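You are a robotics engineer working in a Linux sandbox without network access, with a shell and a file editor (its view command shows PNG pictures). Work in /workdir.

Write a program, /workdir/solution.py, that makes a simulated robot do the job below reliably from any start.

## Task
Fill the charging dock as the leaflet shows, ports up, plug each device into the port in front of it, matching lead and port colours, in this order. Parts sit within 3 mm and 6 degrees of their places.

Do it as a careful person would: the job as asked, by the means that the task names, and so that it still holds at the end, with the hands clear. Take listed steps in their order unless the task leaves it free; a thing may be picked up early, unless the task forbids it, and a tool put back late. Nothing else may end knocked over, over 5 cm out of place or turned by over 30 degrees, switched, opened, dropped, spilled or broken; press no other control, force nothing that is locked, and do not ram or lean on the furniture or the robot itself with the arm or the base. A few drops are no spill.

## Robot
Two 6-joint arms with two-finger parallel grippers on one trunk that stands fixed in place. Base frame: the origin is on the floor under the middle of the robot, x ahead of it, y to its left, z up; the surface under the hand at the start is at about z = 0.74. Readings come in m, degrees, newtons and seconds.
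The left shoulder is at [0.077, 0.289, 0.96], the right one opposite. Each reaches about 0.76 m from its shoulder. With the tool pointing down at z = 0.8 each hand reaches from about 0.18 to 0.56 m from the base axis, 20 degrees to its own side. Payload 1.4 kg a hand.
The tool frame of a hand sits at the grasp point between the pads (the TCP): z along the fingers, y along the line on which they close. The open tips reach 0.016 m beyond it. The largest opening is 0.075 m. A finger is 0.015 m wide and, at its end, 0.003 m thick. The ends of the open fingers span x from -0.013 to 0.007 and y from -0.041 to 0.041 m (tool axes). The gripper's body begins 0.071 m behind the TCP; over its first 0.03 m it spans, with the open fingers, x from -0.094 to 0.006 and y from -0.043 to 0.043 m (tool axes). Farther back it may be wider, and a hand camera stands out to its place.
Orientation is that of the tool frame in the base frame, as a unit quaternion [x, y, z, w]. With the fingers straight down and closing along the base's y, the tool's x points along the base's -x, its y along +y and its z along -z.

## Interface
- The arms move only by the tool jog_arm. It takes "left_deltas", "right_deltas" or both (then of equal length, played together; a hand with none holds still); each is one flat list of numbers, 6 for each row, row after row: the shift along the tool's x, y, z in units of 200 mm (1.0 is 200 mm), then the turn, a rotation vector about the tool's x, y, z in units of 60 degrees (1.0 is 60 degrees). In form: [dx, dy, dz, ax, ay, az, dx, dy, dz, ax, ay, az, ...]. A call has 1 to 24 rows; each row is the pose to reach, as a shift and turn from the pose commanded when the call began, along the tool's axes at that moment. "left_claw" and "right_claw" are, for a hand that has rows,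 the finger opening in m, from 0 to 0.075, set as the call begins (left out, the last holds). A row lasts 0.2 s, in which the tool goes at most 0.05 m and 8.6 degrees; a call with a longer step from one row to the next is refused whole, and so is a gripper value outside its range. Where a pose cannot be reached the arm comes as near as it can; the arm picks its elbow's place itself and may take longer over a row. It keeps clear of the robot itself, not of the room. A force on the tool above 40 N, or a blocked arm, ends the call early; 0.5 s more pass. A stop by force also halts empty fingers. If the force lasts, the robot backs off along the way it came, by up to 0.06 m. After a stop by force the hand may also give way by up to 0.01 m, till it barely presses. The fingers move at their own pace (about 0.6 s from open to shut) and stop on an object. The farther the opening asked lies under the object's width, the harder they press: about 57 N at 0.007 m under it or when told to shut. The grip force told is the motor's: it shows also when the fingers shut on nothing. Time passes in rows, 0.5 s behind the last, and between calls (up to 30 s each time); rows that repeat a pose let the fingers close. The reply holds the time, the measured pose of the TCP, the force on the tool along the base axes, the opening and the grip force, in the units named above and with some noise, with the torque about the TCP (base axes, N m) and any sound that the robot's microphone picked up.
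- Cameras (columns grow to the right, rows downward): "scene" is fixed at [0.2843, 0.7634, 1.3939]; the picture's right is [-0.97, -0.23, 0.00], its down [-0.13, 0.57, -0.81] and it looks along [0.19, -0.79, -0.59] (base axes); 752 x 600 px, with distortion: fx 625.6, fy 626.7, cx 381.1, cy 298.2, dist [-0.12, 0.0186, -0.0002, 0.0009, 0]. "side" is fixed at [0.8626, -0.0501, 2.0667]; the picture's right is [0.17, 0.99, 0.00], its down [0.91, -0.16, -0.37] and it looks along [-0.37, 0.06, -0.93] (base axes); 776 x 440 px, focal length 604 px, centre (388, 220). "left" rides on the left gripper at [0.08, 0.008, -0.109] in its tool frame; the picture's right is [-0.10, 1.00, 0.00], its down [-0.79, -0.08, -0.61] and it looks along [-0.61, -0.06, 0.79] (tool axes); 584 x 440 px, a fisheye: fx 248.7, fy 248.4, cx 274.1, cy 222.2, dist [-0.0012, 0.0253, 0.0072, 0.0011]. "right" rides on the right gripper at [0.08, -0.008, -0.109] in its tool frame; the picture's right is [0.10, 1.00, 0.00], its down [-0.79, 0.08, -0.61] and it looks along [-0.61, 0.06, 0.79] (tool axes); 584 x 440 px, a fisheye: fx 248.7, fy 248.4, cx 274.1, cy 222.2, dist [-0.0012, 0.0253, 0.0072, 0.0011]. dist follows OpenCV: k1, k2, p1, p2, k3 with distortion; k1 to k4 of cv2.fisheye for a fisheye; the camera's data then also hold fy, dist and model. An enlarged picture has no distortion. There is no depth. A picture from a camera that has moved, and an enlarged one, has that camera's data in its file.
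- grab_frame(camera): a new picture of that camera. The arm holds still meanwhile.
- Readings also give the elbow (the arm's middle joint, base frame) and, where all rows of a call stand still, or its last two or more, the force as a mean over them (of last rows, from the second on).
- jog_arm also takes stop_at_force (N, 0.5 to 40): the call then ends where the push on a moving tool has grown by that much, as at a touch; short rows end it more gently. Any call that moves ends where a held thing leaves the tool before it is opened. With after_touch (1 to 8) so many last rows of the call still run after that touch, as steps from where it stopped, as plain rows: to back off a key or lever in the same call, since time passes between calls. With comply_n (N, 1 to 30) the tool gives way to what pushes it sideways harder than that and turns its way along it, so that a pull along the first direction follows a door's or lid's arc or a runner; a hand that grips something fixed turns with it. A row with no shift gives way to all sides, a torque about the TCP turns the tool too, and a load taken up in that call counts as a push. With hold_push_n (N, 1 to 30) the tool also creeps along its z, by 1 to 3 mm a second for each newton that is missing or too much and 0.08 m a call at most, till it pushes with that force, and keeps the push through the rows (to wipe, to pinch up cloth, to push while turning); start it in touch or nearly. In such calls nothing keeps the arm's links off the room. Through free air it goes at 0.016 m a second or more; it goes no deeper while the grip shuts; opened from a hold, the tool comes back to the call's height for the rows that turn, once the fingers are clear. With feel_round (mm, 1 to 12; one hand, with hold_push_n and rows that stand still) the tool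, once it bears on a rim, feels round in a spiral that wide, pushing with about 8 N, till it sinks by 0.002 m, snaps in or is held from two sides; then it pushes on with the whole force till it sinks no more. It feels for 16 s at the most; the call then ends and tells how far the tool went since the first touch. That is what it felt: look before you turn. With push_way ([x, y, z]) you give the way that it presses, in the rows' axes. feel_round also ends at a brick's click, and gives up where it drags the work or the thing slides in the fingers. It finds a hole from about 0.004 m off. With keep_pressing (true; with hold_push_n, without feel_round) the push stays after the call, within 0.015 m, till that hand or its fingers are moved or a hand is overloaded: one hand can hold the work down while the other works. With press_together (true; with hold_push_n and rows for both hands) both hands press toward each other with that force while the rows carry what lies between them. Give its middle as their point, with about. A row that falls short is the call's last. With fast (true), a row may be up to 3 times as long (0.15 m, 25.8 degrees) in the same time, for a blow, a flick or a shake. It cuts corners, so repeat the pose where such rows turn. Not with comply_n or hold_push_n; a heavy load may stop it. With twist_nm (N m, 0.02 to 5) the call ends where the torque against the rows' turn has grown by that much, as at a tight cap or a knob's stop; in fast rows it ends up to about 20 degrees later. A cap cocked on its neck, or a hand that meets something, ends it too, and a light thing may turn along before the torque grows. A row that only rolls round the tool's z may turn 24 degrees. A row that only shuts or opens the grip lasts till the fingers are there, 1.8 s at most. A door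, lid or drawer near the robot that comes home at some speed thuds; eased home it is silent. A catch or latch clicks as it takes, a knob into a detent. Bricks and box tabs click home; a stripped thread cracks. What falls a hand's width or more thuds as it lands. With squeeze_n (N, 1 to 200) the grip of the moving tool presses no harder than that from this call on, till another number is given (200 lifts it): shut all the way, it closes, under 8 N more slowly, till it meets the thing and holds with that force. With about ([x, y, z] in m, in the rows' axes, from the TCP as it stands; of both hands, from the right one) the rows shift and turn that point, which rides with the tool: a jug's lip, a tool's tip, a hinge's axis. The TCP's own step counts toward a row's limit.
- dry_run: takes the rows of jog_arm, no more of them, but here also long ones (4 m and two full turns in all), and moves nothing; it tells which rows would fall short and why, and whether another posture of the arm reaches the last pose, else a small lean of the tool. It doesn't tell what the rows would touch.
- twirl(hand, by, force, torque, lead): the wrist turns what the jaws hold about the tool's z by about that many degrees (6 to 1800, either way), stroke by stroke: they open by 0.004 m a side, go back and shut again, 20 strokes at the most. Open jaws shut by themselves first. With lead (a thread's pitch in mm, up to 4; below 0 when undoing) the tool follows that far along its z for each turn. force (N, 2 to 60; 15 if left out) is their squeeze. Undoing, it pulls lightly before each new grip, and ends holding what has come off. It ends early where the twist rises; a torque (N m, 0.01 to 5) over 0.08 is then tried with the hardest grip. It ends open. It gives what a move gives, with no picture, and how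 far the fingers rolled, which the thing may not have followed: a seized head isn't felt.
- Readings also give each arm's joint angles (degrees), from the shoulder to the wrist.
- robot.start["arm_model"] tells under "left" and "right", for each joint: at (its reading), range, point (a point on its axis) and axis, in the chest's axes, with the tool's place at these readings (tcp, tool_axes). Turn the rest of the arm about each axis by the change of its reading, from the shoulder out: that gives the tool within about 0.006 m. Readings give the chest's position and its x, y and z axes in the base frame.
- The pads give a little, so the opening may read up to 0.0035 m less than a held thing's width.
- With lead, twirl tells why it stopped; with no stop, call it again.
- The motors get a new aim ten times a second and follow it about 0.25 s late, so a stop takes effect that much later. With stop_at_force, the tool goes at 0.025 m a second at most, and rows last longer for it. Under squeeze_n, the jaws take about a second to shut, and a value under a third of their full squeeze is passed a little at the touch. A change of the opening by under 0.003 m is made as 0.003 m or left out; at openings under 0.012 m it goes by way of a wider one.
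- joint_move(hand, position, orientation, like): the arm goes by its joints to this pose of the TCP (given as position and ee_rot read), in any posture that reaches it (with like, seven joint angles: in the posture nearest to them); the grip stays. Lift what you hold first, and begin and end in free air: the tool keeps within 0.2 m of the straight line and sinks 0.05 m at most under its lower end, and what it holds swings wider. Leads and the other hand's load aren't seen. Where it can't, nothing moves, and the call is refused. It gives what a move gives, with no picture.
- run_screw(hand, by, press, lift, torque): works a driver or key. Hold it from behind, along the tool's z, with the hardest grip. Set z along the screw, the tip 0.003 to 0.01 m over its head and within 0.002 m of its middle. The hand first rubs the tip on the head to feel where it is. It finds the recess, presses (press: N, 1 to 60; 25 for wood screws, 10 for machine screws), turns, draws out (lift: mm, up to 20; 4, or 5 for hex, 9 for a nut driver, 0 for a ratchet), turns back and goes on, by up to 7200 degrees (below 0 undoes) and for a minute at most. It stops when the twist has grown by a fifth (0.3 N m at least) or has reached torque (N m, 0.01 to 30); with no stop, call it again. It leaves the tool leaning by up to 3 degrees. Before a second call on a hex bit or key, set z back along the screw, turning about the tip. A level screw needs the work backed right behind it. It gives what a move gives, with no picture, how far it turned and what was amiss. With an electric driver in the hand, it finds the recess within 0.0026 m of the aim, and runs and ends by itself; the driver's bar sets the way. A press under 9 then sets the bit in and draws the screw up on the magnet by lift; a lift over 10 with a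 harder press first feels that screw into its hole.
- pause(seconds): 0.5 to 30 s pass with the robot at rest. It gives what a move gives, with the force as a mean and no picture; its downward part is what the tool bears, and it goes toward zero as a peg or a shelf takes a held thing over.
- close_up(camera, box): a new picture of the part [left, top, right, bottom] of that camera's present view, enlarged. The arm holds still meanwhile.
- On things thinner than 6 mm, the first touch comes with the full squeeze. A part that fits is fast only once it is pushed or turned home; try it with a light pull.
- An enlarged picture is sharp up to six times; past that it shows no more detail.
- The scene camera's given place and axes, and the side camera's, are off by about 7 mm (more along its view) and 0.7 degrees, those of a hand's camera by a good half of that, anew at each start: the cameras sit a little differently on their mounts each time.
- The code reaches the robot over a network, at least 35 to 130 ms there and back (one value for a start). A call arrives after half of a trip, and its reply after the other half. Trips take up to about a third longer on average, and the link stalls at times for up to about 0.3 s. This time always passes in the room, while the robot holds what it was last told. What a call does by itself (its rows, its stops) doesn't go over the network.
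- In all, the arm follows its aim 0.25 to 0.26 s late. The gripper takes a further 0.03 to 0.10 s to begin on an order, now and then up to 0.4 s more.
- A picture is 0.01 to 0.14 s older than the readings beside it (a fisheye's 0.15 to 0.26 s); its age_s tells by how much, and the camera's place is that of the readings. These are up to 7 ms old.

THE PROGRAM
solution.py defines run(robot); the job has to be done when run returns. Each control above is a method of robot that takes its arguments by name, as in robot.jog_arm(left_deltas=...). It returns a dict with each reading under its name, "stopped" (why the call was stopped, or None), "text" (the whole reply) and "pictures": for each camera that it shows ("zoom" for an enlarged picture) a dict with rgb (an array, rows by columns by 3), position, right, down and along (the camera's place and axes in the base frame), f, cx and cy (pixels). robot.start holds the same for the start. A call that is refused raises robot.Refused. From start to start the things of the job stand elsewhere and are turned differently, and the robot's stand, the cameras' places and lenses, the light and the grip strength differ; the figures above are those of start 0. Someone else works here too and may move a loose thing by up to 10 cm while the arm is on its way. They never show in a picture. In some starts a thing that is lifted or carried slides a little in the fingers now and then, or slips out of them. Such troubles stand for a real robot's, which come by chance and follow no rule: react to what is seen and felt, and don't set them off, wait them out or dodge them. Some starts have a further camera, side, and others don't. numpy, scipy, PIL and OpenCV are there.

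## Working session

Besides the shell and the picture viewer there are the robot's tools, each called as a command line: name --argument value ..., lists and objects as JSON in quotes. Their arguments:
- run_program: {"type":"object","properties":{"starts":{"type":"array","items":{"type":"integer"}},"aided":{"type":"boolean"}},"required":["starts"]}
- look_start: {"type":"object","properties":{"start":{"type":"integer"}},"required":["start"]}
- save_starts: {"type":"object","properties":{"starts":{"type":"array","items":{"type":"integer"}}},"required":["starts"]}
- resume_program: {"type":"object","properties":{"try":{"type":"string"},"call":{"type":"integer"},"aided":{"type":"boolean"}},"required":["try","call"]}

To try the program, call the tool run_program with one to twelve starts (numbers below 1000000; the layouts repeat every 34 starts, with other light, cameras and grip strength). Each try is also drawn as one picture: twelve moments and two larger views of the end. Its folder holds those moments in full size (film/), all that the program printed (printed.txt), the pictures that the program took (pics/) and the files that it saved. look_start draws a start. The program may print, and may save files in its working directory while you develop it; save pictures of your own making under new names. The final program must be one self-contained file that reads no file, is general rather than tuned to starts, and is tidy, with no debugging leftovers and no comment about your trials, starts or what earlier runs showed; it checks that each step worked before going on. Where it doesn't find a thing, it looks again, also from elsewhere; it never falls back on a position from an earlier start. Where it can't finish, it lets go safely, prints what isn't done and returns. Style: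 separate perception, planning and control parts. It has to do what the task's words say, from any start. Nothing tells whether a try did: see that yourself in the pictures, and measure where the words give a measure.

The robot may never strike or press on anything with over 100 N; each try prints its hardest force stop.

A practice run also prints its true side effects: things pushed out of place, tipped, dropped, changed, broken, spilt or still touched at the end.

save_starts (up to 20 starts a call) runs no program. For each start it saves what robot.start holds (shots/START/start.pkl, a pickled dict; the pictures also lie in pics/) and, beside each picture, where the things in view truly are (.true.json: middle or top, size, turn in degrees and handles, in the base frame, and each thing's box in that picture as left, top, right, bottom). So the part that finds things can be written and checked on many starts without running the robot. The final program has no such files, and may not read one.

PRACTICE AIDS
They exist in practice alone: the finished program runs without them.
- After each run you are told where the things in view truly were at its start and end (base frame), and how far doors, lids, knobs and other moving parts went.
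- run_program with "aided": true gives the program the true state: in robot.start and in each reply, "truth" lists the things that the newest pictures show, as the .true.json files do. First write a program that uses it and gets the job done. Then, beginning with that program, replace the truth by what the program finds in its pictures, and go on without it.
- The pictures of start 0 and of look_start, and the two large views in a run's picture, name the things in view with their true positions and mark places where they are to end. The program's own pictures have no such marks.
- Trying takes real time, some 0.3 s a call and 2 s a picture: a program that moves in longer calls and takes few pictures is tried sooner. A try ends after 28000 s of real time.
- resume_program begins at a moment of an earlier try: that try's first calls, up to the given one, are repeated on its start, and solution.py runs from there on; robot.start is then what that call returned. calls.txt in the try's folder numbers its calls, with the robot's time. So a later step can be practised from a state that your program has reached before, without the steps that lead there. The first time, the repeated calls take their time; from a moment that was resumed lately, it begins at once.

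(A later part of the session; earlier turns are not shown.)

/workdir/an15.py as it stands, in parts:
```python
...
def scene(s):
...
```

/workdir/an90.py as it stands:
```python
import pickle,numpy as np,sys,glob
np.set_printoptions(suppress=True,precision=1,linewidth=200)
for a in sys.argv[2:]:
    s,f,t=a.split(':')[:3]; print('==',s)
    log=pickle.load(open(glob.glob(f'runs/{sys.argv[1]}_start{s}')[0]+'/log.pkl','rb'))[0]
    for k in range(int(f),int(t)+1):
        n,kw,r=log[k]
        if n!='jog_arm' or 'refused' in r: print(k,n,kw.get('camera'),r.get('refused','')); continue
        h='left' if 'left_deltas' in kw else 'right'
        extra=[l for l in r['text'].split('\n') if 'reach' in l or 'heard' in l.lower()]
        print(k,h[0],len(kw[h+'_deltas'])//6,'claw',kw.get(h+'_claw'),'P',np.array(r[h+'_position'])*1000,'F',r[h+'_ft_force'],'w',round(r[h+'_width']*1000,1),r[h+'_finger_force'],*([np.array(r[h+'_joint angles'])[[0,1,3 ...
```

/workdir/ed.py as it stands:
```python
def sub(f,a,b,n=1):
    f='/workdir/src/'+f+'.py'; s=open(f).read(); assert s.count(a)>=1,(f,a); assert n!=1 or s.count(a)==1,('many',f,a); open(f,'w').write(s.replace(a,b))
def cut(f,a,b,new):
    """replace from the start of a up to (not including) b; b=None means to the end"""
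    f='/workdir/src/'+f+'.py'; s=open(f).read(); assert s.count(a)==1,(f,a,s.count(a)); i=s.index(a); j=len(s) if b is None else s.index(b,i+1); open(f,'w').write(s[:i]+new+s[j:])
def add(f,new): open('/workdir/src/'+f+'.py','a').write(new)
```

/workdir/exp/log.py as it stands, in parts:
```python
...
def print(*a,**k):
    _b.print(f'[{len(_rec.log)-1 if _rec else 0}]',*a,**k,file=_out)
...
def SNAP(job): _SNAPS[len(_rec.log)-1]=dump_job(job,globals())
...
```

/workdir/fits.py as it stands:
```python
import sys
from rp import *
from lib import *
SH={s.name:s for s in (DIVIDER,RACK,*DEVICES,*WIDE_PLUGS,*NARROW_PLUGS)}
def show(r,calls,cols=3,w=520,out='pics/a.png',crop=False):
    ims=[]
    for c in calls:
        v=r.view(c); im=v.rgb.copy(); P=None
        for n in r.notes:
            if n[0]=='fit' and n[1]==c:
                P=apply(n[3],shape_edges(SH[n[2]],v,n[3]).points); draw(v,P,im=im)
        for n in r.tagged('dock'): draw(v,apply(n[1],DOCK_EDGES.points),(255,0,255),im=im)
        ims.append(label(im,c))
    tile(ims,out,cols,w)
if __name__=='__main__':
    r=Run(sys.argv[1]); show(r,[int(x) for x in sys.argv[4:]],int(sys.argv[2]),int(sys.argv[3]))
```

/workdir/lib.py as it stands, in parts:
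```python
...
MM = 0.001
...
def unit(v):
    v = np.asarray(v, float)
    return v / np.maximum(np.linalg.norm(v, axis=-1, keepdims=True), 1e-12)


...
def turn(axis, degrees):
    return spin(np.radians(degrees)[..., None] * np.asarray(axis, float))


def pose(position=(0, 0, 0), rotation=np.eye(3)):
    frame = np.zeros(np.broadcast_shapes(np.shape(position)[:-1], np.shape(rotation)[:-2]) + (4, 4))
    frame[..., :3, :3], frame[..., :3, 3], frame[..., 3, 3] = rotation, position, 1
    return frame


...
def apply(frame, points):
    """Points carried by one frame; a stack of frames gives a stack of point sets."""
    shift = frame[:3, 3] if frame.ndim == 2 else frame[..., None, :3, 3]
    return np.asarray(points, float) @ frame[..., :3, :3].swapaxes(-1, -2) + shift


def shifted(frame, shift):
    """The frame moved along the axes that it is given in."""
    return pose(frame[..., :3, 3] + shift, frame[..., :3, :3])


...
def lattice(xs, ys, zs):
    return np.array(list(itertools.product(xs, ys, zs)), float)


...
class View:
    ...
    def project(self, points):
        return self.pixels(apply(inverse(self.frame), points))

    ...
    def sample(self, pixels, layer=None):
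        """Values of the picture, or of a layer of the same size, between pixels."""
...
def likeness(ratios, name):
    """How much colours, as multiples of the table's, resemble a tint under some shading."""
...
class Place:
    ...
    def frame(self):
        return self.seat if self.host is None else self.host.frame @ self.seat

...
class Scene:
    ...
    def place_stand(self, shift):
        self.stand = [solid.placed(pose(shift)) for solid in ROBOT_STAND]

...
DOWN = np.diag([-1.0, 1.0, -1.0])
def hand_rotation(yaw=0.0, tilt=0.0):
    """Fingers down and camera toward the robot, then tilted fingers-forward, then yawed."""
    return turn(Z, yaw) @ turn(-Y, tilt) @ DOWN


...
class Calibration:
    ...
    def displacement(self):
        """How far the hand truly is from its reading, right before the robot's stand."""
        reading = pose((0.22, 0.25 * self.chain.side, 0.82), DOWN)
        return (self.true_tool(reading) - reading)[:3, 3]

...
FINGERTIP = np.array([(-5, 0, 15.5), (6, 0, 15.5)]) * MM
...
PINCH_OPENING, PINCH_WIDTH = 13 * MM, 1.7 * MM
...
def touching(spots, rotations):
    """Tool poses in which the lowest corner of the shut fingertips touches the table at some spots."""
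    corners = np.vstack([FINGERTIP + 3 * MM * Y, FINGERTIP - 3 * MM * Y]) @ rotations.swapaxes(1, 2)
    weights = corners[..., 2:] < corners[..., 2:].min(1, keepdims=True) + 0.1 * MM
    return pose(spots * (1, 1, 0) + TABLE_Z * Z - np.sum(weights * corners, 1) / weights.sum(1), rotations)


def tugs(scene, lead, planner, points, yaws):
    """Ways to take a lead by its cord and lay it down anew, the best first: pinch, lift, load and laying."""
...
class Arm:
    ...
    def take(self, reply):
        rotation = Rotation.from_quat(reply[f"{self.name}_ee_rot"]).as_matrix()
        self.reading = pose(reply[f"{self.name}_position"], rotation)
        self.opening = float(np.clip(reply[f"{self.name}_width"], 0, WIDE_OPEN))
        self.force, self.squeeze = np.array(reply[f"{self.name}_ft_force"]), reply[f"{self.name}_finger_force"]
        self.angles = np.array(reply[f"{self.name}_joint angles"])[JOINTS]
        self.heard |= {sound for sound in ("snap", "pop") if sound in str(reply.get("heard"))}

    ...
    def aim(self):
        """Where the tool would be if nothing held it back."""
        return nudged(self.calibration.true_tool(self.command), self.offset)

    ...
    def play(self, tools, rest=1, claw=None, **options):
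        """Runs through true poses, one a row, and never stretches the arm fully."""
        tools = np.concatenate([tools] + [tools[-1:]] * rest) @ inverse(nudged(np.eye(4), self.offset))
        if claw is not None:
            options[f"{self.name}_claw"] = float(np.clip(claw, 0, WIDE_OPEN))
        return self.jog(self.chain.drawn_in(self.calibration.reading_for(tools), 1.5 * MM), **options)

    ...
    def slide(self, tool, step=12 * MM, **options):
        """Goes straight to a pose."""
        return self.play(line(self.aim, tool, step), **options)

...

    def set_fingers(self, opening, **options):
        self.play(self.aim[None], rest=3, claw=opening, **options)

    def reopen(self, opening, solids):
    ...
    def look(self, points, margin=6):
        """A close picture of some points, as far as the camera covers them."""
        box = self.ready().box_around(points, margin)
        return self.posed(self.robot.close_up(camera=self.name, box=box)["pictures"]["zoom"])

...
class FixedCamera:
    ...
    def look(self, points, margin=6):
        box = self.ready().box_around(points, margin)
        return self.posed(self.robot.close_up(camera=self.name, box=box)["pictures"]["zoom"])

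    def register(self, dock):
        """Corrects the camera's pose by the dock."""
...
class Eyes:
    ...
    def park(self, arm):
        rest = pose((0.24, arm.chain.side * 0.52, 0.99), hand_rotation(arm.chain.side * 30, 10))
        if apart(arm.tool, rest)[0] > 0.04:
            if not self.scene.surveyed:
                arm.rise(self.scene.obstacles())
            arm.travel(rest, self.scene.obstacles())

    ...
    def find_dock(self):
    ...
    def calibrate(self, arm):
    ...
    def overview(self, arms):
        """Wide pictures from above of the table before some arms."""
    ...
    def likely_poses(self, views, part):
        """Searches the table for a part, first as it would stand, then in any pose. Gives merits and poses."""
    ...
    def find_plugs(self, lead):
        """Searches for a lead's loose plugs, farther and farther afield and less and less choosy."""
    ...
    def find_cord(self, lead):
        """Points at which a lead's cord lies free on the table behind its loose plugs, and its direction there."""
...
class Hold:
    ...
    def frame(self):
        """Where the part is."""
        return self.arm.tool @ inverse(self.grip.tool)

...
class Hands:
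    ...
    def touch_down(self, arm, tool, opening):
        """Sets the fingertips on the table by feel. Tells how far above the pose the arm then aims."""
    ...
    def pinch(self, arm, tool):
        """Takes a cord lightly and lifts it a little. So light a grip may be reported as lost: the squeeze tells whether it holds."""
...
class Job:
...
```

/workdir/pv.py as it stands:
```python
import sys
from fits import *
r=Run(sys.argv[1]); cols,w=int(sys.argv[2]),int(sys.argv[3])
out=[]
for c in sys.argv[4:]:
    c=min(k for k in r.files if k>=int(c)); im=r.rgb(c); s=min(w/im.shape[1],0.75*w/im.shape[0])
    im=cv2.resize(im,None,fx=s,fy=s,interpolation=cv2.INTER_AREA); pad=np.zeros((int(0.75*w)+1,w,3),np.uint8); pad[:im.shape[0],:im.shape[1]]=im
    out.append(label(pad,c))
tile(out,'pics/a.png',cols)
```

```bash
cd /workdir && sed -n 1,175p src/40_scene.py
```

```text
# ======================================================================
# Perception: what is known of the table
# ======================================================================

UNEXPLORED = Solid.box(pose((0.5, 0, 0.81)), (0.64, 1.2, 0.15))
TABLE_AREA = np.array([(0.17, -0.66), (0.8, 0.62)])


class Canopy:
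    """The room that the cord of a seated plug may take up: a mound around the plug's tail."""

    def __init__(self, tail):
        self.top = tail + 0.04 * Z
        self.corners = self.top + lattice((-0.15, 0.15), (-0.15, 0.15), (-0.3, 0))

    def distance(self, points):
        """How high points are above the mound."""
        aside = np.linalg.norm((points - self.top)[..., :2], axis=-1)
        return points[..., 2] - self.top[2] + 2 * np.maximum(aside - 0.045, 0)


@dataclass(eq=False)
class Place:
    """Where a part can be left: on the table, `depth` deep in its `host` or else in the dock, or to the other hand's `taking`."""
    seat: np.ndarray
    depth: float = 0.0
    host: "Part" = None
    fee: float = 0.0
    taking: "Grip" = None

    @property
    def frame(self):
        return self.seat if self.host is None else self.host.frame @ self.seat

    @property
    def is_socket(self):
        return self.host is not None and self.host.shape.has_port

    @property
    def most_tilt(self):
        """How far from upright a hand may work here."""
        return 58 if self.depth else 100

    @property
    def mouth(self):
        return self.frame @ pose(self.depth * Z)


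@dataclass(eq=False)
class Part:
    """A loose thing. It has no frame while it is lost or held, and no place unless it was left in one."""
    shape: Shape
    frame: np.ndarray = None
    place: Place = None
    snapped: bool = False

    @property
    def middle(self):
        return apply(self.frame, self.shape.body.centre)

    @property
    def tail(self):
        return apply(self.frame, self.shape.size[2] * Z)

    @property
    def depth(self):
        return self.place.depth if self.place else 0.0

    @property
    def solid(self):
        return self.shape.solid(self.frame)

    @property
    def standing(self):
        return self.frame is not None and self.frame[2, 2] > 0.9

    @property
    def is_loose_plug(self):
        return self.shape.is_plug and not self.depth

    @property
    def grip_frame(self):
        """The pose to plan a grip on."""
        return squared(self.shape, self.frame) if self.is_loose_plug else self.frame

    def sits_in(self, places):
        """Whether the part is in one of some places, the right way up and all the way down."""
        if self.place not in places or not self.standing:
            return False
        return self.snapped if self.shape.is_plug else abs(self.height) < 3 * MM

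    @property
    def height(self):
        """How far the part stands above its place."""
        return (inverse(self.place.frame) @ self.frame)[2, 3]

    def forget(self):
        self.frame, self.place, self.snapped = None, None, False


@dataclass(eq=False)
class Lead:
    """A lead's plugs, the dock's port and the device's socket that they belong in, and the `haunt` to look for them first."""
    wide: Part
    narrow: Part
    port: Place
    socket: Place
    haunt: np.ndarray = None
    tugs: int = 0
    attempts: int = 0

    @property
    def colour(self):
        return self.wide.shape.body.tint

    @property
    def ends(self):
        return (self.wide, self.port), (self.narrow, self.socket)

    @property
    def open_ends(self):
        return [(plug, goal) for plug, goal in self.ends if not plug.sits_in([goal])]

    @property
    def loose_plugs(self):
        return [plug for plug in (self.wide, self.narrow) if plug.is_loose_plug]

    @property
    def lost_plugs(self):
        return [plug for plug in self.loose_plugs if plug.frame is None]

    @property
    def waiting_spot(self):
        """Where on the table a plug's tip is handiest: toward the right shoulder, with the cord stretched out from the port."""
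        port = self.port.frame[:3, 3]
        back = np.clip(port[0] - 0.21, 0.2, 0.25)
        return np.array([port[0] - back, port[1] - np.sqrt(0.27 ** 2 - back ** 2), TABLE_Z])

    @property
    def outward(self):
        return unit((self.waiting_spot - self.port.frame[:3, 3]) * (1, 1, 0))

    @property
    def lay_by(self):
        return self.waiting_spot - 0.07 * self.outward

    @property
    def haunts(self):
        """Where a lead that has been handled is likely to be, each as a middle and half a width."""
        bay = (self.port.frame + self.socket.frame)[:3, 3] / 2 - 0.03 * X
        return [] if self.haunt is None else [(self.haunt, 0.09), (self.lay_by, 0.16), (bay, 0.13)]

    @property
    def is_laid_out(self):
        """Whether the narrow plug will stay within reach when the wide one is taken to its port."""
        if len(self.loose_plugs) < 2 or self.tugs >= 3:
            return True
        return self.narrow.frame is not None and np.linalg.norm(self.narrow.middle - self.waiting_spot) < 0.085

    def tether(self, plug=None):
        """Where the cord leaves a seated plug, other than the given one; None if there is none."""
        tails = [other.tail for other, _ in self.ends if other.depth and other is not plug]
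        return tails[0] if tails else None

    def can_reach(self, point):
        return self.tether() is None or np.linalg.norm(point - self.tether()) < LEAD_LENGTH

    @property
    def tips(self):
        return np.array([plug.frame[:3, 3] for plug in self.loose_plugs if plug.frame is not None])

    def distance_to_tips(self, points):
        return np.linalg.norm(points[:, None] - self.tips, axis=-1).min(1)
```

```bash
cd /workdir && cat build.py; grep -n "def likeness" -B22 -A22 src/20_view.py | cut -c1-160; cat src/32_fingers.py
```

```text
import glob,sys
src=''.join(open(f).read() for f in sorted(glob.glob('/workdir/src/*.py')))
open('/workdir/lib.py','w').write(src.rstrip('\n')+'\n')
extra=''.join('\n\n'+open(f).read() for f in sys.argv[1:])
open('/workdir/solution.py','w').write(src.rstrip('\n')+'\n'+extra)
92-        layer = self.image if layer is None else layer
93-        flat = pixels.reshape(-1, 2).astype(np.float32)
94-        padded = np.resize(flat, (len(flat) // 256 + 1, 256, 2))
95-        values = cv2.remap(layer, padded[..., 0], padded[..., 1], cv2.INTER_LINEAR)
96-        values = values.reshape((-1,) + layer.shape[2:])[:len(flat)]
97-        return values.reshape(pixels.shape[:-1] + layer.shape[2:])
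98-
99-    def table_colour(self):
100-        """The commonest light colour among the pixels that look at the work area."""
101-        pixels = self.project(level_grid((0.2, 0.7), (-0.55, 0.5), TABLE_Z, 0.006))
102-        colours = self.sample(pixels[self.shows(pixels)])
103-        if len(colours) < 30:
104-            colours = self.image[::6, ::6].reshape(-1, 3)
105-        light = colours[colours[:, 1] > 0.6 * np.percentile(colours[:, 1], 90)]
106-        return np.maximum(np.median(light, axis=0), 1.0)
107-
108-
109-def level_grid(xs, ys, z, step):
110-    x, y = np.meshgrid(np.arange(*xs, step), np.arange(*ys, step), indexing="ij")
111-    return np.stack([x, y, np.full_like(x, z)], -1)
112-
113-
114:def likeness(ratios, name):
115-    """How much colours, as multiples of the table's, resemble a tint under some shading."""
116-    tint = TINTS[name]
117-    logs = np.log(np.maximum(ratios, 0.02) / tint.ratios)
118-    shade = logs.mean(-1)
119-    hue = np.sum((logs - shade[..., None]) ** 2, -1)
120-    plain = np.exp(-0.5 * (hue / tint.hue_spread ** 2 + (shade / tint.shade_spread) ** 2))
121-    return np.maximum(plain, likeness(ratios, f"shining {name}")) if f"shining {name}" in TINTS else plain
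122-
123-
124-@dataclass
125-class Edges:
126-    """Points on edges, each with the edge's direction and a direction across it.
127-
128-    `contrast` is the change of colour to expect when crossing that way, zero if unknown.
129-    `inside` then names the tint that is left behind, if that is known. `inward` limits the
130-    search on that side, where another edge runs close by.
131-    """
132-    points: np.ndarray
133-    along: np.ndarray
134-    across: np.ndarray
135-    contrast: np.ndarray
136-    inside: np.ndarray


def finger_edges(opening):
    """The outline of the fingers as their own camera sees it, in the tool frame."""
    strokes = [([(4.7, 0.1, 15.3), (-5.1, 0, 14.95), (-17.7, 0, 0.9), (-34.7, 1.15, -18)], -Y),
               ([(5.8, 2.9, 15), (6, 7.65, -12.4), (6.2, 14.9, -30)], Y),
               ([(5.4, 0.25, 14.93), (6.2, 2.4, 15.15)], Z)]
    parts = []
    for (corners, across), mirror in itertools.product(strokes, ((1, 1, 1), (1, -1, 1))):
        corners = (np.array(corners) * MM + opening / 2 * Y) * mirror
        for start, end in zip(corners, corners[1:]):
            trim = 0.1 * (end - start)
            parts.append(Edges.line(start + trim, end - trim, across * mirror, "finger", "table",
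                                    np.linalg.norm(end - start) / 14))
    return Edges.join(parts)
```

```bash
cd /workdir && python3 - <<'E'
from ed import *
add('38_leads','''

def cord_at_fingertip(view, tool, opening, colour):
    """The greatest share that a cord takes of the picture just around either fingertip."""
    tips = apply(tool, FINGERTIP[:, None] + np.c_[[-1, 1]] * (opening / 2 + 1.5 * MM) * Y).reshape(-1, 1, 3)
    around = lattice(range(-4, 5), range(-4, 5), [0]) * MM @ view.frame[:3, :3].T
    ratios = view.sample(view.project(tips + around)) / view.table
    return np.mean(likeness(ratios, colour) > np.maximum(likeness(ratios, "table"), 0.05), 1).max()
''')
sub('70_arm','''    def set_fingers(self, opening, **options):
        self.play(self.aim[None], rest=3, claw=opening, **options)
''','''    def set_fingers(self, opening):
        """A stop may halt the fingers, so they are then told once more."""
        try:
            self.play(self.aim[None], rest=3, claw=opening)
        except Stop:
            self.play(self.aim[None], rest=3, claw=opening)
''')
E
grep -n "set_fingers(.*," src/*.py | head; cat > exp/t_snag.py <<'E'
def snag(job,arm,lead,tag):
    view=arm.look(apply(arm.tool,FINGERTIP),45)
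    s=cord_at_fingertip(view,arm.tool,arm.opening,lead.colour); print('SNAG',tag,round(s,2)); return s>0.1
def run(robot):
    job=Job(robot); scene,eyes,hands=job.scene,job.eyes,job.hands
    for arm in job.arms: eyes.park(arm)
    eyes.find_dock()
    for c in eyes.fixed: c.register(scene.dock)
    arm=job.arms[1]; eyes.calibrate(arm); eyes.arms=[arm]
    scene.place_stand(arm.calibration.displacement())
    views=eyes.overview([arm])
    for part in scene.devices:
        if not part.depth:
            with contextlib.suppress(Setback): part.frame=eyes.likely_poses(views,part)[0][1]
    scene.surveyed=True; eyes.arms=[arm,arm]
    lead=scene.leads[3]
    eyes.find_plugs(lead)
    for trial in range(12):
        points,yaws=eyes.find_cord(lead)
        tug=next(tugs(scene,lead,arm.planner,points,yaws),None)
        if tug is None: print('no tug'); break
        tool=tug[0]; mode=trial%3
        print('TRIAL',trial,mode,tool[:3,3]*1000,Rotation.from_matrix(tool[:3,:3]@DOWN).as_euler('ZYX',True))
        if mode==0: hands.pinch(arm,tool@pose(-8*MM*Y))
        elif mode==1:
            hands.touch_down(arm,tool,PINCH_OPENING); arm.set_fingers(0.0); print('hard',arm.opening*1000,arm.squeeze)
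        else: hands.pinch(arm,tool)
        for _ in range(3):
            with contextlib.suppress(Stop): arm.slide(shifted(tool,40*MM*Z),5*MM)
        print('up',arm.opening*1000,arm.squeeze)
        arm.set_fingers(PINCH_OPENING)
        arm.slide(shifted(tool,(-0.03,0,0.10)))
        if snag(job,arm,lead,'a'):
            arm.slide(shifted(tool,(-0.03,0.03,0.10)))
            if snag(job,arm,lead,'b'): break
    SNAP(job)
E
python3 build.py exp/t_snag.py exp/log.py
```

```text
src/70_arm.py:122:    def set_fingers(self, opening):
```

run_program --starts '[101]'

```text
start 101: the program ran to its end; ended at 458 s after 317 calls; force stops 0; side effects: none; picture: runs/050_start101/film.png
truly, at the start (base frame, m): dock divider middle [0.492, 0.371, 0.775], turned -88.0 degrees; dock divider middle [0.493, 0.335, 0.775], turned -88.0 degrees; dock divider middle [0.495, 0.299, 0.775], turned -88.0 degrees; dock divider middle [0.496, 0.263, 0.775], turned -88.0 degrees; dock divider middle [0.498, 0.227, 0.775], turned -88.0 degrees; small phone middle [0.499, 0.191, 0.807], turned -88.0 degrees; big battery pack middle [0.582, 0.129, 0.792], turned -109.0 degrees; slim battery pack middle [0.331, 0.306, 0.786], turned 102.0 degrees; pocket speaker middle [0.587, 0.343, 0.78], turned -116.0 degrees; short red lead middle [0.272, -0.172, 0.742]; wide red plug middle [0.306, -0.076, 0.744], turned -30.0 degrees; narrow red plug middle [0.338, -0.096, 0.744], turned -30.0 degrees; short white lead middle [0.609, -0.222, 0.742]; wide white plug middle [0.539, -0.148, 0.744], turned 32.0 degrees; narrow white plug middle [0.572, -0.128, 0.744], turned 32.0 degrees; short blue lead middle [0.467, -0.357, 0.742]
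truly, at the end (base frame, m): dock divider middle [0.492, 0.371, 0.775], turned -88.0 degrees; dock divider middle [0.493, 0.335, 0.775], turned -88.0 degrees; dock divider middle [0.495, 0.299, 0.775], turned -88.0 degrees; dock divider middle [0.496, 0.263, 0.775], turned -88.0 degrees; dock divider middle [0.498, 0.227, 0.775], turned -88.0 degrees; small phone middle [0.499, 0.191, 0.807], turned -88.0 degrees; big battery pack middle [0.582, 0.129, 0.792], turned -109.0 degrees; slim battery pack middle [0.331, 0.306, 0.786], turned 102.0 degrees; pocket speaker middle [0.587, 0.343, 0.78], turned -116.0 degrees; short red lead middle [0.272, -0.172, 0.742]; wide red plug middle [0.306, -0.076, 0.744], turned -30.0 degrees; narrow red plug middle [0.338, -0.096, 0.744], turned -30.0 degrees; short white lead middle [0.608, -0.222, 0.742]; wide white plug middle [0.539, -0.148, 0.744], turned 32.0 degrees; narrow white plug middle [0.572, -0.128, 0.744], turned 32.0 degrees; short blue lead middle [0.467, -0.357, 0.742]
7] 0.1
[307]   touch -2 [ 0.27 -0.28  1.11] [0.5 0.5 6. ] 0.1
[308]   touch -5 [ 0.98 -0.88  0.82] [-1.8  0.4  7.4] 0.1
[309]   pinched 3.2 6.1
[310]   pinched 2.9 10.2
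[311]   pinched 2.9 10.2
[314] up 2.9 9.7
[317] SNAG a 0.0
[317] real 433 cpu 29
```

```bash
cd /workdir && grep -E "TRIAL|pinched|hard|up |SNAG" runs/050_start101/out.txt | tr '\n' ' ' | sed 's/\[[0-9]*\] TRIAL/\nTRIAL/g; s/\[[0-9]*\]  *pinched/p/g; s/000000*[0-9]//g; s/99999*[0-9]//g' | cut -c1-200; python3 pv.py 050_start101 4 390 $(grep SNAG runs/050_start101/out.txt | sed 's/^\[\([0-9]*\)\].*/\1/' | head -12)
```

```text
TRIAL 0 0 [ 719.58 -337.01  754.7 ] [ 15. -49.   0.] p 1.9 0.7 p 1.9 0.0 p 1.9 0.1 [74] up 1.9 0.0 [77] SNAG a 0.0 
TRIAL 1 1 [ 723.58 -341.01  754.7 ] [ 15. -49.   0.] [92] hard 0.0 43.5 [95] up 0.0 44.1 [98] SNAG a 0.0 
TRIAL 2 2 [ 722.58 -345.01  754.7 ] [ 15. -49.   0.] p 2.9 6.6 p 2.9 6.5 p 2.9 5.8 [117] up 2.9 5.4 [120] SNAG a 0.0 
TRIAL 3 0 [ 722.58 -352.01  754.7 ] [ 15. -49.   0.] p 1.9 1.0 p 1.9 0.0 p 1.9 0.1 [139] up 1.9 0.1 [142] SNAG a 0.0 
TRIAL 4 1 [ 725.58 -356.01  754.7 ] [ 15. -49.   0.] [156] hard 0.0 43.5 [159] up 0.0 44.6 [162] SNAG a 0.0 
TRIAL 5 2 [ 718.58 -359.99  754.7 ] [-15. -49.   0.] p 2.9 9.8 p 2.9 9.9 p 2.9 9.8 [180] up 2.9 9.8 [183] SNAG a 0.0 
TRIAL 6 0 [ 721.31 -365.    754.7 ] [  0. -49.   0.] p 1.9 0.4 p 1.9 0.0 p 1.9 0.1 [202] up 1.9 0.0 [205] SNAG a 0.0 
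TRIAL 7 1 [ 722.31 -371.    754.7 ] [  0. -49.   0.] [221] hard 0.3 55.9 [224] up 0.3 56.4 [227] SNAG a 0.0 
TRIAL 8 2 [ 721.31 -377.    754.7 ] [  0. -49.   0.] p 2.9 7.8 p 2.9 7.3 p 2.9 7.5 [247] up 2.9 7.5 [250] SNAG a 0.0 
TRIAL 9 0 [ 724.58 -385.01  754.7 ] [ 15. -49.   0.] p 1.9 0.5 p 1.9 0.0 p 1.9 0.2 [271] up 1.9 0.1 [274] SNAG a 0.0 
TRIAL 10 1 [ 718.58 -385.99  754.7 ] [-15. -49.   0.] [289] hard 0.0 44.7 [292] up 0.0 44.6 [295] SNAG a 0.0 
TRIAL 11 2 [ 716.58 -389.99  754.7 ] [-15. -49.   0.] p 3.2 6.1 p 2.9 10.2 p 2.9 10.2 [314] up 2.9 9.7 [317] SNAG a 0.0 
```

View /workdir/pics/a.png

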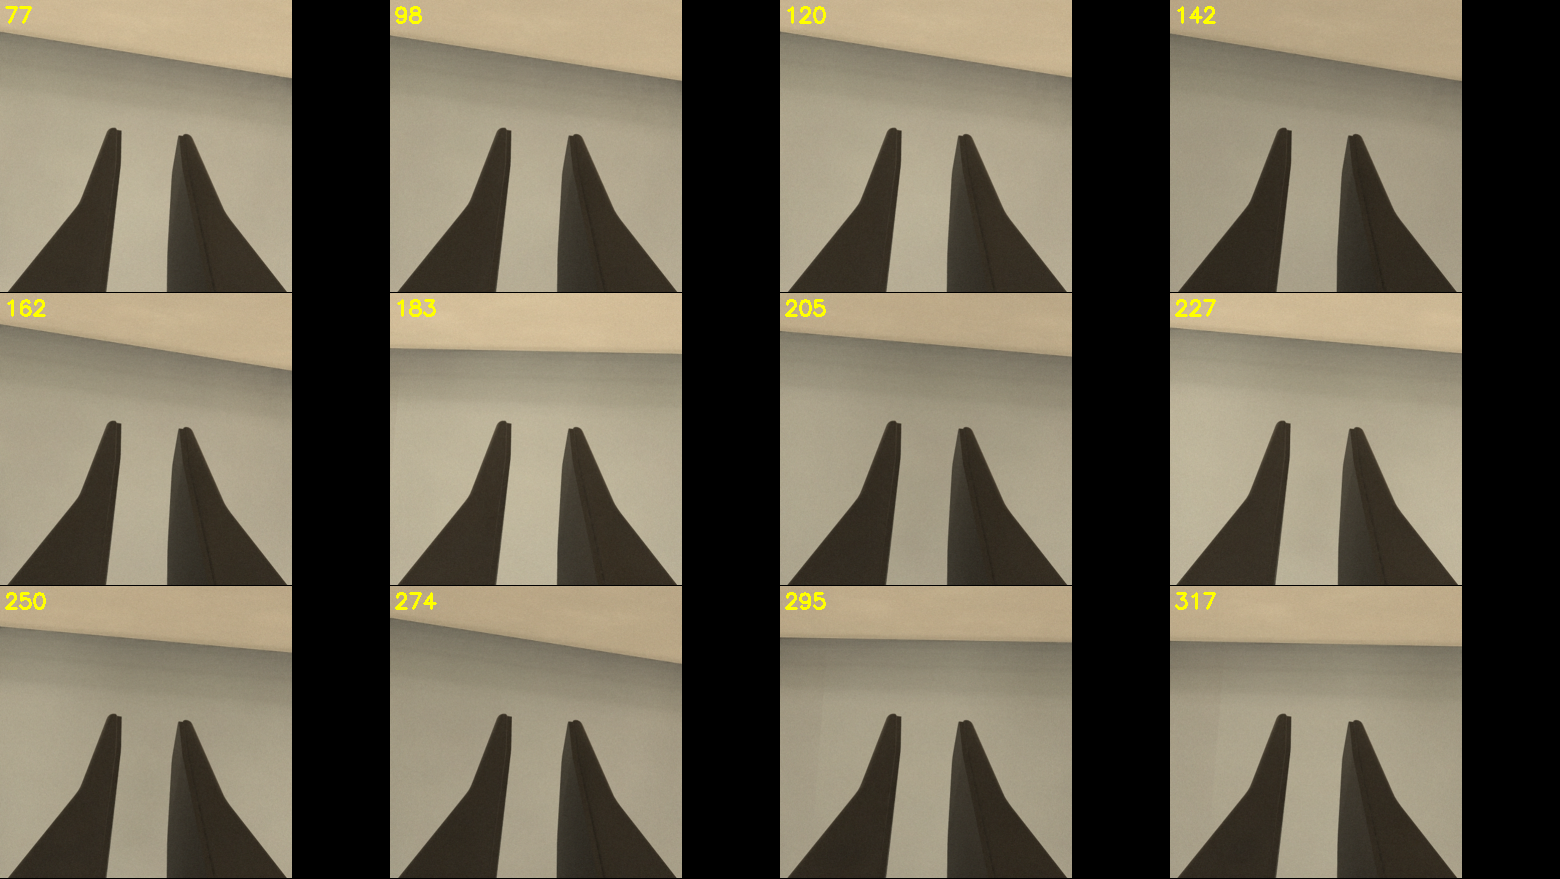

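```bash
cd /workdir && cat > exp/t_free.py <<'E'
ORDER='wcfyx'
def snag(job,arm,lead,tag):
    view=arm.look(apply(arm.tool,FINGERTIP),60)
    s=cord_at_fingertip(view,arm.tool,arm.opening,lead.colour); print('SNAG',tag,round(s,2)); return s>0.08
def go(job,robot):
    scene,eyes,hands=job.scene,job.eyes,job.hands
    arm=job.arms[1]; lead=scene.leads[3]
    r=robot.pause(seconds=0.5)
    for a in job.arms: a.take(r); a.command=a.reading
    base=arm.aim; print(base[:3,3]*1000)
    snag(job,arm,lead,'start')
    for way in ORDER:
        try:
            if way=='w': arm.set_fingers(0.06); arm.set_fingers(PINCH_OPENING)
            if way=='c': arm.set_fingers(0.0); print('shut',arm.opening*1000,arm.squeeze); arm.set_fingers(PINCH_OPENING)
            if way=='f':
                arm.play(shifted(base,np.c_[[0.04,0,0.04,0,0.04,0]]*(Z-0.5*X)),fast=True)
            if way in 'yYx':
                tool=touching(base[None,:3,3],base[None,:3,:3])[0]
                h=hands.touch_down(arm,tool,PINCH_OPENING)
                d={'y':tool[:3,1],'Y':-tool[:3,1],'x':-unit(tool[:3,2]*(1,1,0))}[way]
                arm.slide(shifted(tool,(h+MM)*Z+0.02*d),4*MM)
                arm.slide(base)
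        except Stop as e: print('stop',e); arm.slide(base)
        if not snag(job,arm,lead,way): break
E
python3 res.py 049_start94 1075 exp/t_free.py | cut -c1-60; python3 an90.py 049 94:1066:1073 | cut -c1-160
```

```text
049_start94 index 1071 call 1071 snaps [62, 70, 96, 104, 129
== 94
1066 r 2 claw None P [ 524.7 -564.5  758.7] F [-7.2, 4.1, 12.1] w 12.9 0.0 
1067 r 4 claw 0.0017 P [ 526.9 -565.8  758.6] F [-3.7, 1.9, 11.1] w 1.7 0.1 
1068 r 6 claw None P [ 525.8 -564.9  763.8] F [2.3, -1.1, -2.0] w 2.0 0.0 
1069 r 6 claw None P [ 524.9 -563.4  778. ] F [1.9, -1.5, -2.3] w 2.0 0.2 
1070 r 4 claw 0.013000000000000001 P [ 524.7 -563.6  778. ] F [1.5, -1.1, -2.3] w 12.9 0.0 
1071 r 4 claw None P [ 525.4 -564.   811.3] F [0.2, -0.9, -2.2] w 12.9 0.0 
1072 r 18 claw None P [385.8 -68.7 949.7] F [-4.7, -1.5, -1.8] w 12.9 0.0 
1073 grab_frame right 
```

resume_program --try "049_start94" --call 1071

```text
start 94: the program ran to its end; ended at 2212 s after 30 calls; force stops 0; side effects: cd yellow lead is still touched; picture: runs/051_start94/film.png
truly, at the start (base frame, m): dock divider middle [0.407, 0.253, 0.775], turned -74.0 degrees; dock divider middle [0.417, 0.218, 0.775], turned -74.0 degrees; dock divider middle [0.427, 0.183, 0.775], turned -74.0 degrees; dock divider middle [0.437, 0.149, 0.775], turned -74.0 degrees; dock divider middle [0.447, 0.114, 0.775], turned -74.0 degrees; small phone middle [0.457, 0.08, 0.807], turned -74.0 degrees; big battery pack middle [0.267, -0.113, 0.792], turned 31.0 degrees; slim battery pack middle [0.586, 0.238, 0.786], turned -93.0 degrees; pocket speaker middle [0.62, 0.312, 0.78], turned -100.0 degrees; short red lead middle [0.378, -0.388, 0.742]; wide red plug middle [0.35, -0.29,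 0.744], turned 5.0 degrees; narrow red plug middle [0.388, -0.288, 0.744], turned 5.0 degrees; short white lead middle [0.7, -0.455, 0.742]; wide white plug middle [0.638, -0.374, 0.744], turned 27.0 degrees; narrow white plug middle [0.673, -0.359, 0.744], turned 26.0 degrees; short blue lead middle [0.554, -0.344, 0.742]
truly, at the end (base frame, m): dock divider middle [0.502, -0.094, 0.79], turned -90.0 degrees; dock divider middle [0.502, -0.15, 0.79], turned -90.0 degrees; dock divider middle [0.502, -0.206, 0.79], turned -90.0 degrees; dock divider middle [0.502, -0.263, 0.79], turned -90.0 degrees; dock divider middle [0.502, -0.038, 0.79], turned -89.0 degrees; small phone middle [0.501, -0.066, 0.816], turned -90.0 degrees; big battery pack middle [0.502, -0.122, 0.806], turned -89.0 degrees; slim battery pack middle [0.502, -0.178, 0.8], turned 91.0 degrees; pocket speaker middle [0.502, -0.235, 0.794], turned 90.0 degrees; short red lead middle [0.502, -0.04, 0.856]; wide red plug middle [0.432, -0.066, 0.785], turned 89.0 degrees; narrow red plug middle [0.502, -0.066, 0.888], turned 90.0 degrees; short white lead middle [0.443, -0.104, 0.832]; wide white plug middle [0.432, -0.122, 0.785], turned 89.0 degrees; narrow white plug middle [0.502, -0.122, 0.868], turned 92.0 degrees; short blue lead middle [0.476, -0.14, 0.869]
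0.39] [-5.2  2.4  9.9] 0.8
[20] SNAG y 0.26
[25]   touch 1 [-1.23  0.08  1.5 ] [-2.9  2.4  3.5] 1.2
[26]   touch -2 [-0.92  0.08  0.12] [-3.9  3.2  7. ] 1.2
[27]   touch -5 [-0.51  0.38 -0.96] [-9.4  4.4 12.8] 1.2
[30] SNAG x 0.33
[30] real 68 cpu 1
```

```bash
cd /workdir; d=$(ls -t runs | head -1); echo $d; cat runs/$d/out.txt | cut -c1-150; python3 pv.py $d 4 390 $(grep SNAG runs/$d/out.txt | sed 's/^\[\([0-9]*\)\].*/\1/' | head -12)
```

```text
051_start94
[1] [ 532.15 -529.56  807.94]
[2] SNAG start 0.33
[5] SNAG w 0.33
[6] shut 0.0 41.3
[8] SNAG c 0.36
[10] SNAG f 0.35
[15]   touch 1 [ 0.54 -0.28  1.99] [-0.1  1.1  2.3] 0.8
[16]   touch -2 [ 1.15 -0.1   0.77] [-1.1 -0.2  4.6] 0.8
[17]   touch -5 [ 1.36 -0.28 -0.39] [-5.2  2.4  9.9] 0.8
[20] SNAG y 0.26
[25]   touch 1 [-1.23  0.08  1.5 ] [-2.9  2.4  3.5] 1.2
[26]   touch -2 [-0.92  0.08  0.12] [-3.9  3.2  7. ] 1.2
[27]   touch -5 [-0.51  0.38 -0.96] [-9.4  4.4 12.8] 1.2
[30] SNAG x 0.33
[30] real 68 cpu 1
```

View /workdir/pics/a.png

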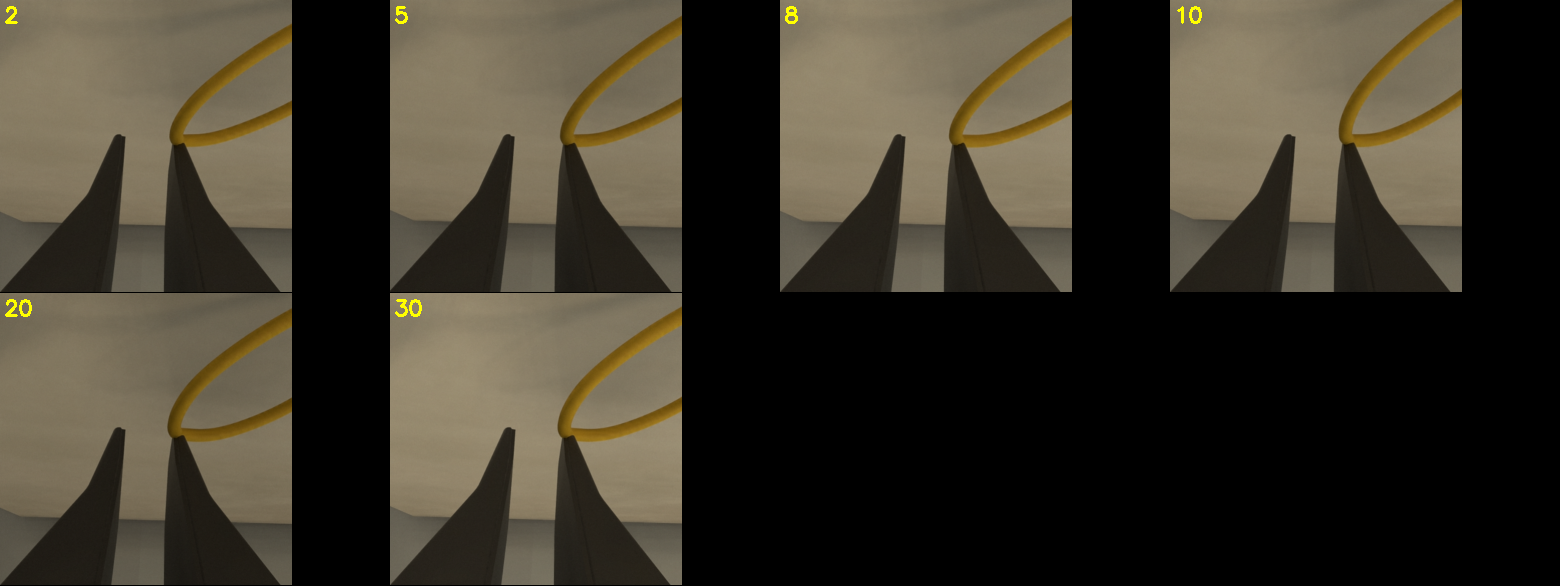

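```bash
cd /workdir && cat > exp/t_free.py <<'E'
ORDER=[(0,0,'s'),(0,0,'Y'),(0,0,'x'),(0,0,'X'),(0,0,'y'),(0,0,'t'),(35,0,'Y'),(35,0,'X'),(35,0,'s'),(35,0,'t'),(20,35,'y'),(20,35,'Y'),(20,-35,'y'),(20,-35,'Y')]
def snag(job,arm,lead,tag):
    view=arm.look(apply(arm.tool,FINGERTIP),30)
    s=cord_at_fingertip(view,arm.tool,arm.opening,lead.colour); print('SNAG',tag,round(s,2)); return s>0.08
def go(job,robot):
    scene,eyes,hands=job.scene,job.eyes,job.hands
    arm=job.arms[1]; lead=scene.leads[3]
    r=robot.pause(seconds=0.5)
    for a in job.arms: a.take(r); a.command=a.reading
    for tilt,roll,way in ORDER:
        R=hand_rotation(-15,tilt)@turn(X,roll)
        tool=touching(np.array([[0.40,-0.47,0.74]]),R[None])[0]
        tool=shifted(tool,6*MM*abs(np.sin(np.radians(roll)))*Z)
        try:
            h=hands.touch_down(arm,tool,PINCH_OPENING)
            low=shifted(tool,(h-5*MM)*Z); arm.slide(low,2*MM); print('F',arm.force)
            side=unit(tool[:3,1]*(1,1,0)); fwd=np.cross(side,Z)
            if way=='s': arm.set_fingers(0.0); print('shut',arm.opening*1000,arm.squeeze); arm.set_fingers(PINCH_OPENING)
            elif way=='t':
                for a in (25,-25,0): arm.slide(low@pose(rotation=turn(Z,a)))
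            else: arm.slide(shifted(low,0.025*{'y':side,'Y':-side,'x':-fwd,'X':fwd}[way]),3*MM); print('F',arm.force)
        except Setback as e: print('stop',e)
        arm.slide(shifted(tool,0.05*Z))
        if not snag(job,arm,lead,(tilt,roll,way)): break
E
python3 res.py 049_start94 1075 exp/t_free.py | cut -c1-60
```

```text
049_start94 index 1071 call 1071 snaps [62, 70, 96, 104, 129
```

resume_program --try "049_start94" --call 1071

```text
start 94: the program ran to its end; ended at 2392 s after 160 calls; force stops 2, the hardest at 44 N; side effects: cd yellow lead is still touched; picture: runs/052_start94/film.png
truly, at the start (base frame, m): dock divider middle [0.407, 0.253, 0.775], turned -74.0 degrees; dock divider middle [0.417, 0.218, 0.775], turned -74.0 degrees; dock divider middle [0.427, 0.183, 0.775], turned -74.0 degrees; dock divider middle [0.437, 0.149, 0.775], turned -74.0 degrees; dock divider middle [0.447, 0.114, 0.775], turned -74.0 degrees; small phone middle [0.457, 0.08, 0.807], turned -74.0 degrees; big battery pack middle [0.267, -0.113, 0.792], turned 31.0 degrees; slim battery pack middle [0.586, 0.238, 0.786], turned -93.0 degrees; pocket speaker middle [0.62, 0.312, 0.78], turned -100.0 degrees; short red lead middle [0.378, -0.388, 0.742]; wide red plug middle [0.35, -0.29, 0.744], turned 5.0 degrees; narrow red plug middle [0.388, -0.288, 0.744], turned 5.0 degrees; short white lead middle [0.7, -0.455, 0.742]; wide white plug middle [0.638, -0.374, 0.744], turned 27.0 degrees; narrow white plug middle [0.673, -0.359, 0.744], turned 26.0 degrees; short blue lead middle [0.554, -0.344, 0.742]
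truly, at the end (base frame, m): dock divider middle [0.502, -0.094, 0.79], turned -90.0 degrees; dock divider middle [0.502, -0.15, 0.79], turned -90.0 degrees; dock divider middle [0.502, -0.206, 0.79], turned -90.0 degrees; dock divider middle [0.502, -0.263, 0.79], turned -90.0 degrees; dock divider middle [0.502, -0.038, 0.79], turned -89.0 degrees; small phone middle [0.501, -0.066, 0.816], turned -90.0 degrees; big battery pack middle [0.502, -0.122, 0.806], turned -89.0 degrees; slim battery pack middle [0.502, -0.178, 0.8], turned 91.0 degrees; pocket speaker middle [0.502, -0.235, 0.794], turned 90.0 degrees; short red lead middle [0.502, -0.04, 0.856]; wide red plug middle [0.432, -0.066, 0.785], turned 89.0 degrees; narrow red plug middle [0.502, -0.066, 0.888], turned 90.0 degrees; short white lead middle [0.443, -0.104, 0.832]; wide white plug middle [0.432, -0.122, 0.785], turned 89.0 degrees; narrow white plug middle [0.502, -0.122, 0.868], turned 92.0 degrees; short blue lead middle [0.476, -0.14, 0.869]
0.13 1.35] [-1.   1.2  1.5] 1.6
[155]   touch -2 [ 0.54  0.43 -0.02] [-0.9  0.8  4.2] 1.6
[156]   touch -5 [ 1.08  0.98 -0.73] [ 0.5 -5.1  8.2] 1.6
[157] F [-4.2 -1.3 12.2]
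[158] F [-1.3  7.   5.8]
[160] SNAG (20, -35, 'Y') 0.16
[160] real 372 cpu 1
```

```bash
cd /workdir; d=$(ls -t runs | head -1); echo $d; grep -v touch runs/$d/out.txt | cut -c1-150 | tr '\n' ' ' | sed 's/\(SNAG ([^)]*) [0-9.]*\)/\1\n/g'; python3 pv.py $d 5 300 $(grep SNAG runs/$d/out.txt | sed 's/^\[\([0-9]*\)\].*/\1/' | head -15)
```

```text
052_start94
[9] F [-0.8  0.2 14.9] [10] shut 0.0 46.4 [13] SNAG (0, 0, 's') 0.42
 [21] F [-2.8  2.  16.1] [22] F [ 1.3  8.1 17.2] [24] SNAG (0, 0, 'Y') 0.43
 [32] F [-1.1  1.5 15.2] [33] F [ 6.1 -0.2 19.4] [35] SNAG (0, 0, 'x') 0.43
 [43] F [-1.5  1.2 14.1] [44] F [-7.2  1.7 11. ] [46] SNAG (0, 0, 'X') 0.43
 [54] F [ 3.1 -2.1 16.4] [55] F [ 0.7 -7.8 15.5] [57] SNAG (0, 0, 'y') 0.44
 [65] F [-0.6 -0.2 16.6] [70] SNAG (0, 0, 't') 0.44
 [77] F [-11.8   8.1  26.3] [78] F [-11.4  10.5  31. ] [80] SNAG (35, 0, 'Y') 0.35
 [87] F [-13.6   6.6  31.3] [88] stop the right arm was stopped: stopped in row 6 (right hand): the force on the tool passed its limit at 44 N (the readings are from after the st [90] SNAG (35, 0, 'X') 0.35
 [98] F [-11.7   7.1  25.9] [99] shut 0.0 46.0 [102] SNAG (35, 0, 's') 0.28
 [109] F [-11.1   4.8  25.7] [114] SNAG (35, 0, 't') 0.33
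 [122] F [-4.8  9.2 19.7] [123] F [-3.9 -2.8  5.7] [125] SNAG (20, 35, 'y') 0.4
 [133] F [-2.7  9.  17. ] [134] stop the right arm was stopped: stopped in row 7 (right hand): the force on the tool passed its limit at 41 N (the readings are from after the s [136] SNAG (20, 35, 'Y') 0.4
 [146] F [-4.6 -2.6 16.5] [147] F [ -8.3 -16.4  28.5] [149] SNAG (20, -35, 'y') 0.28
 [157] F [-4.2 -1.3 12.2] [158] F [-1.3  7.   5.8] [160] SNAG (20, -35, 'Y') 0.16
 [160] real 372 cpu 1 
```

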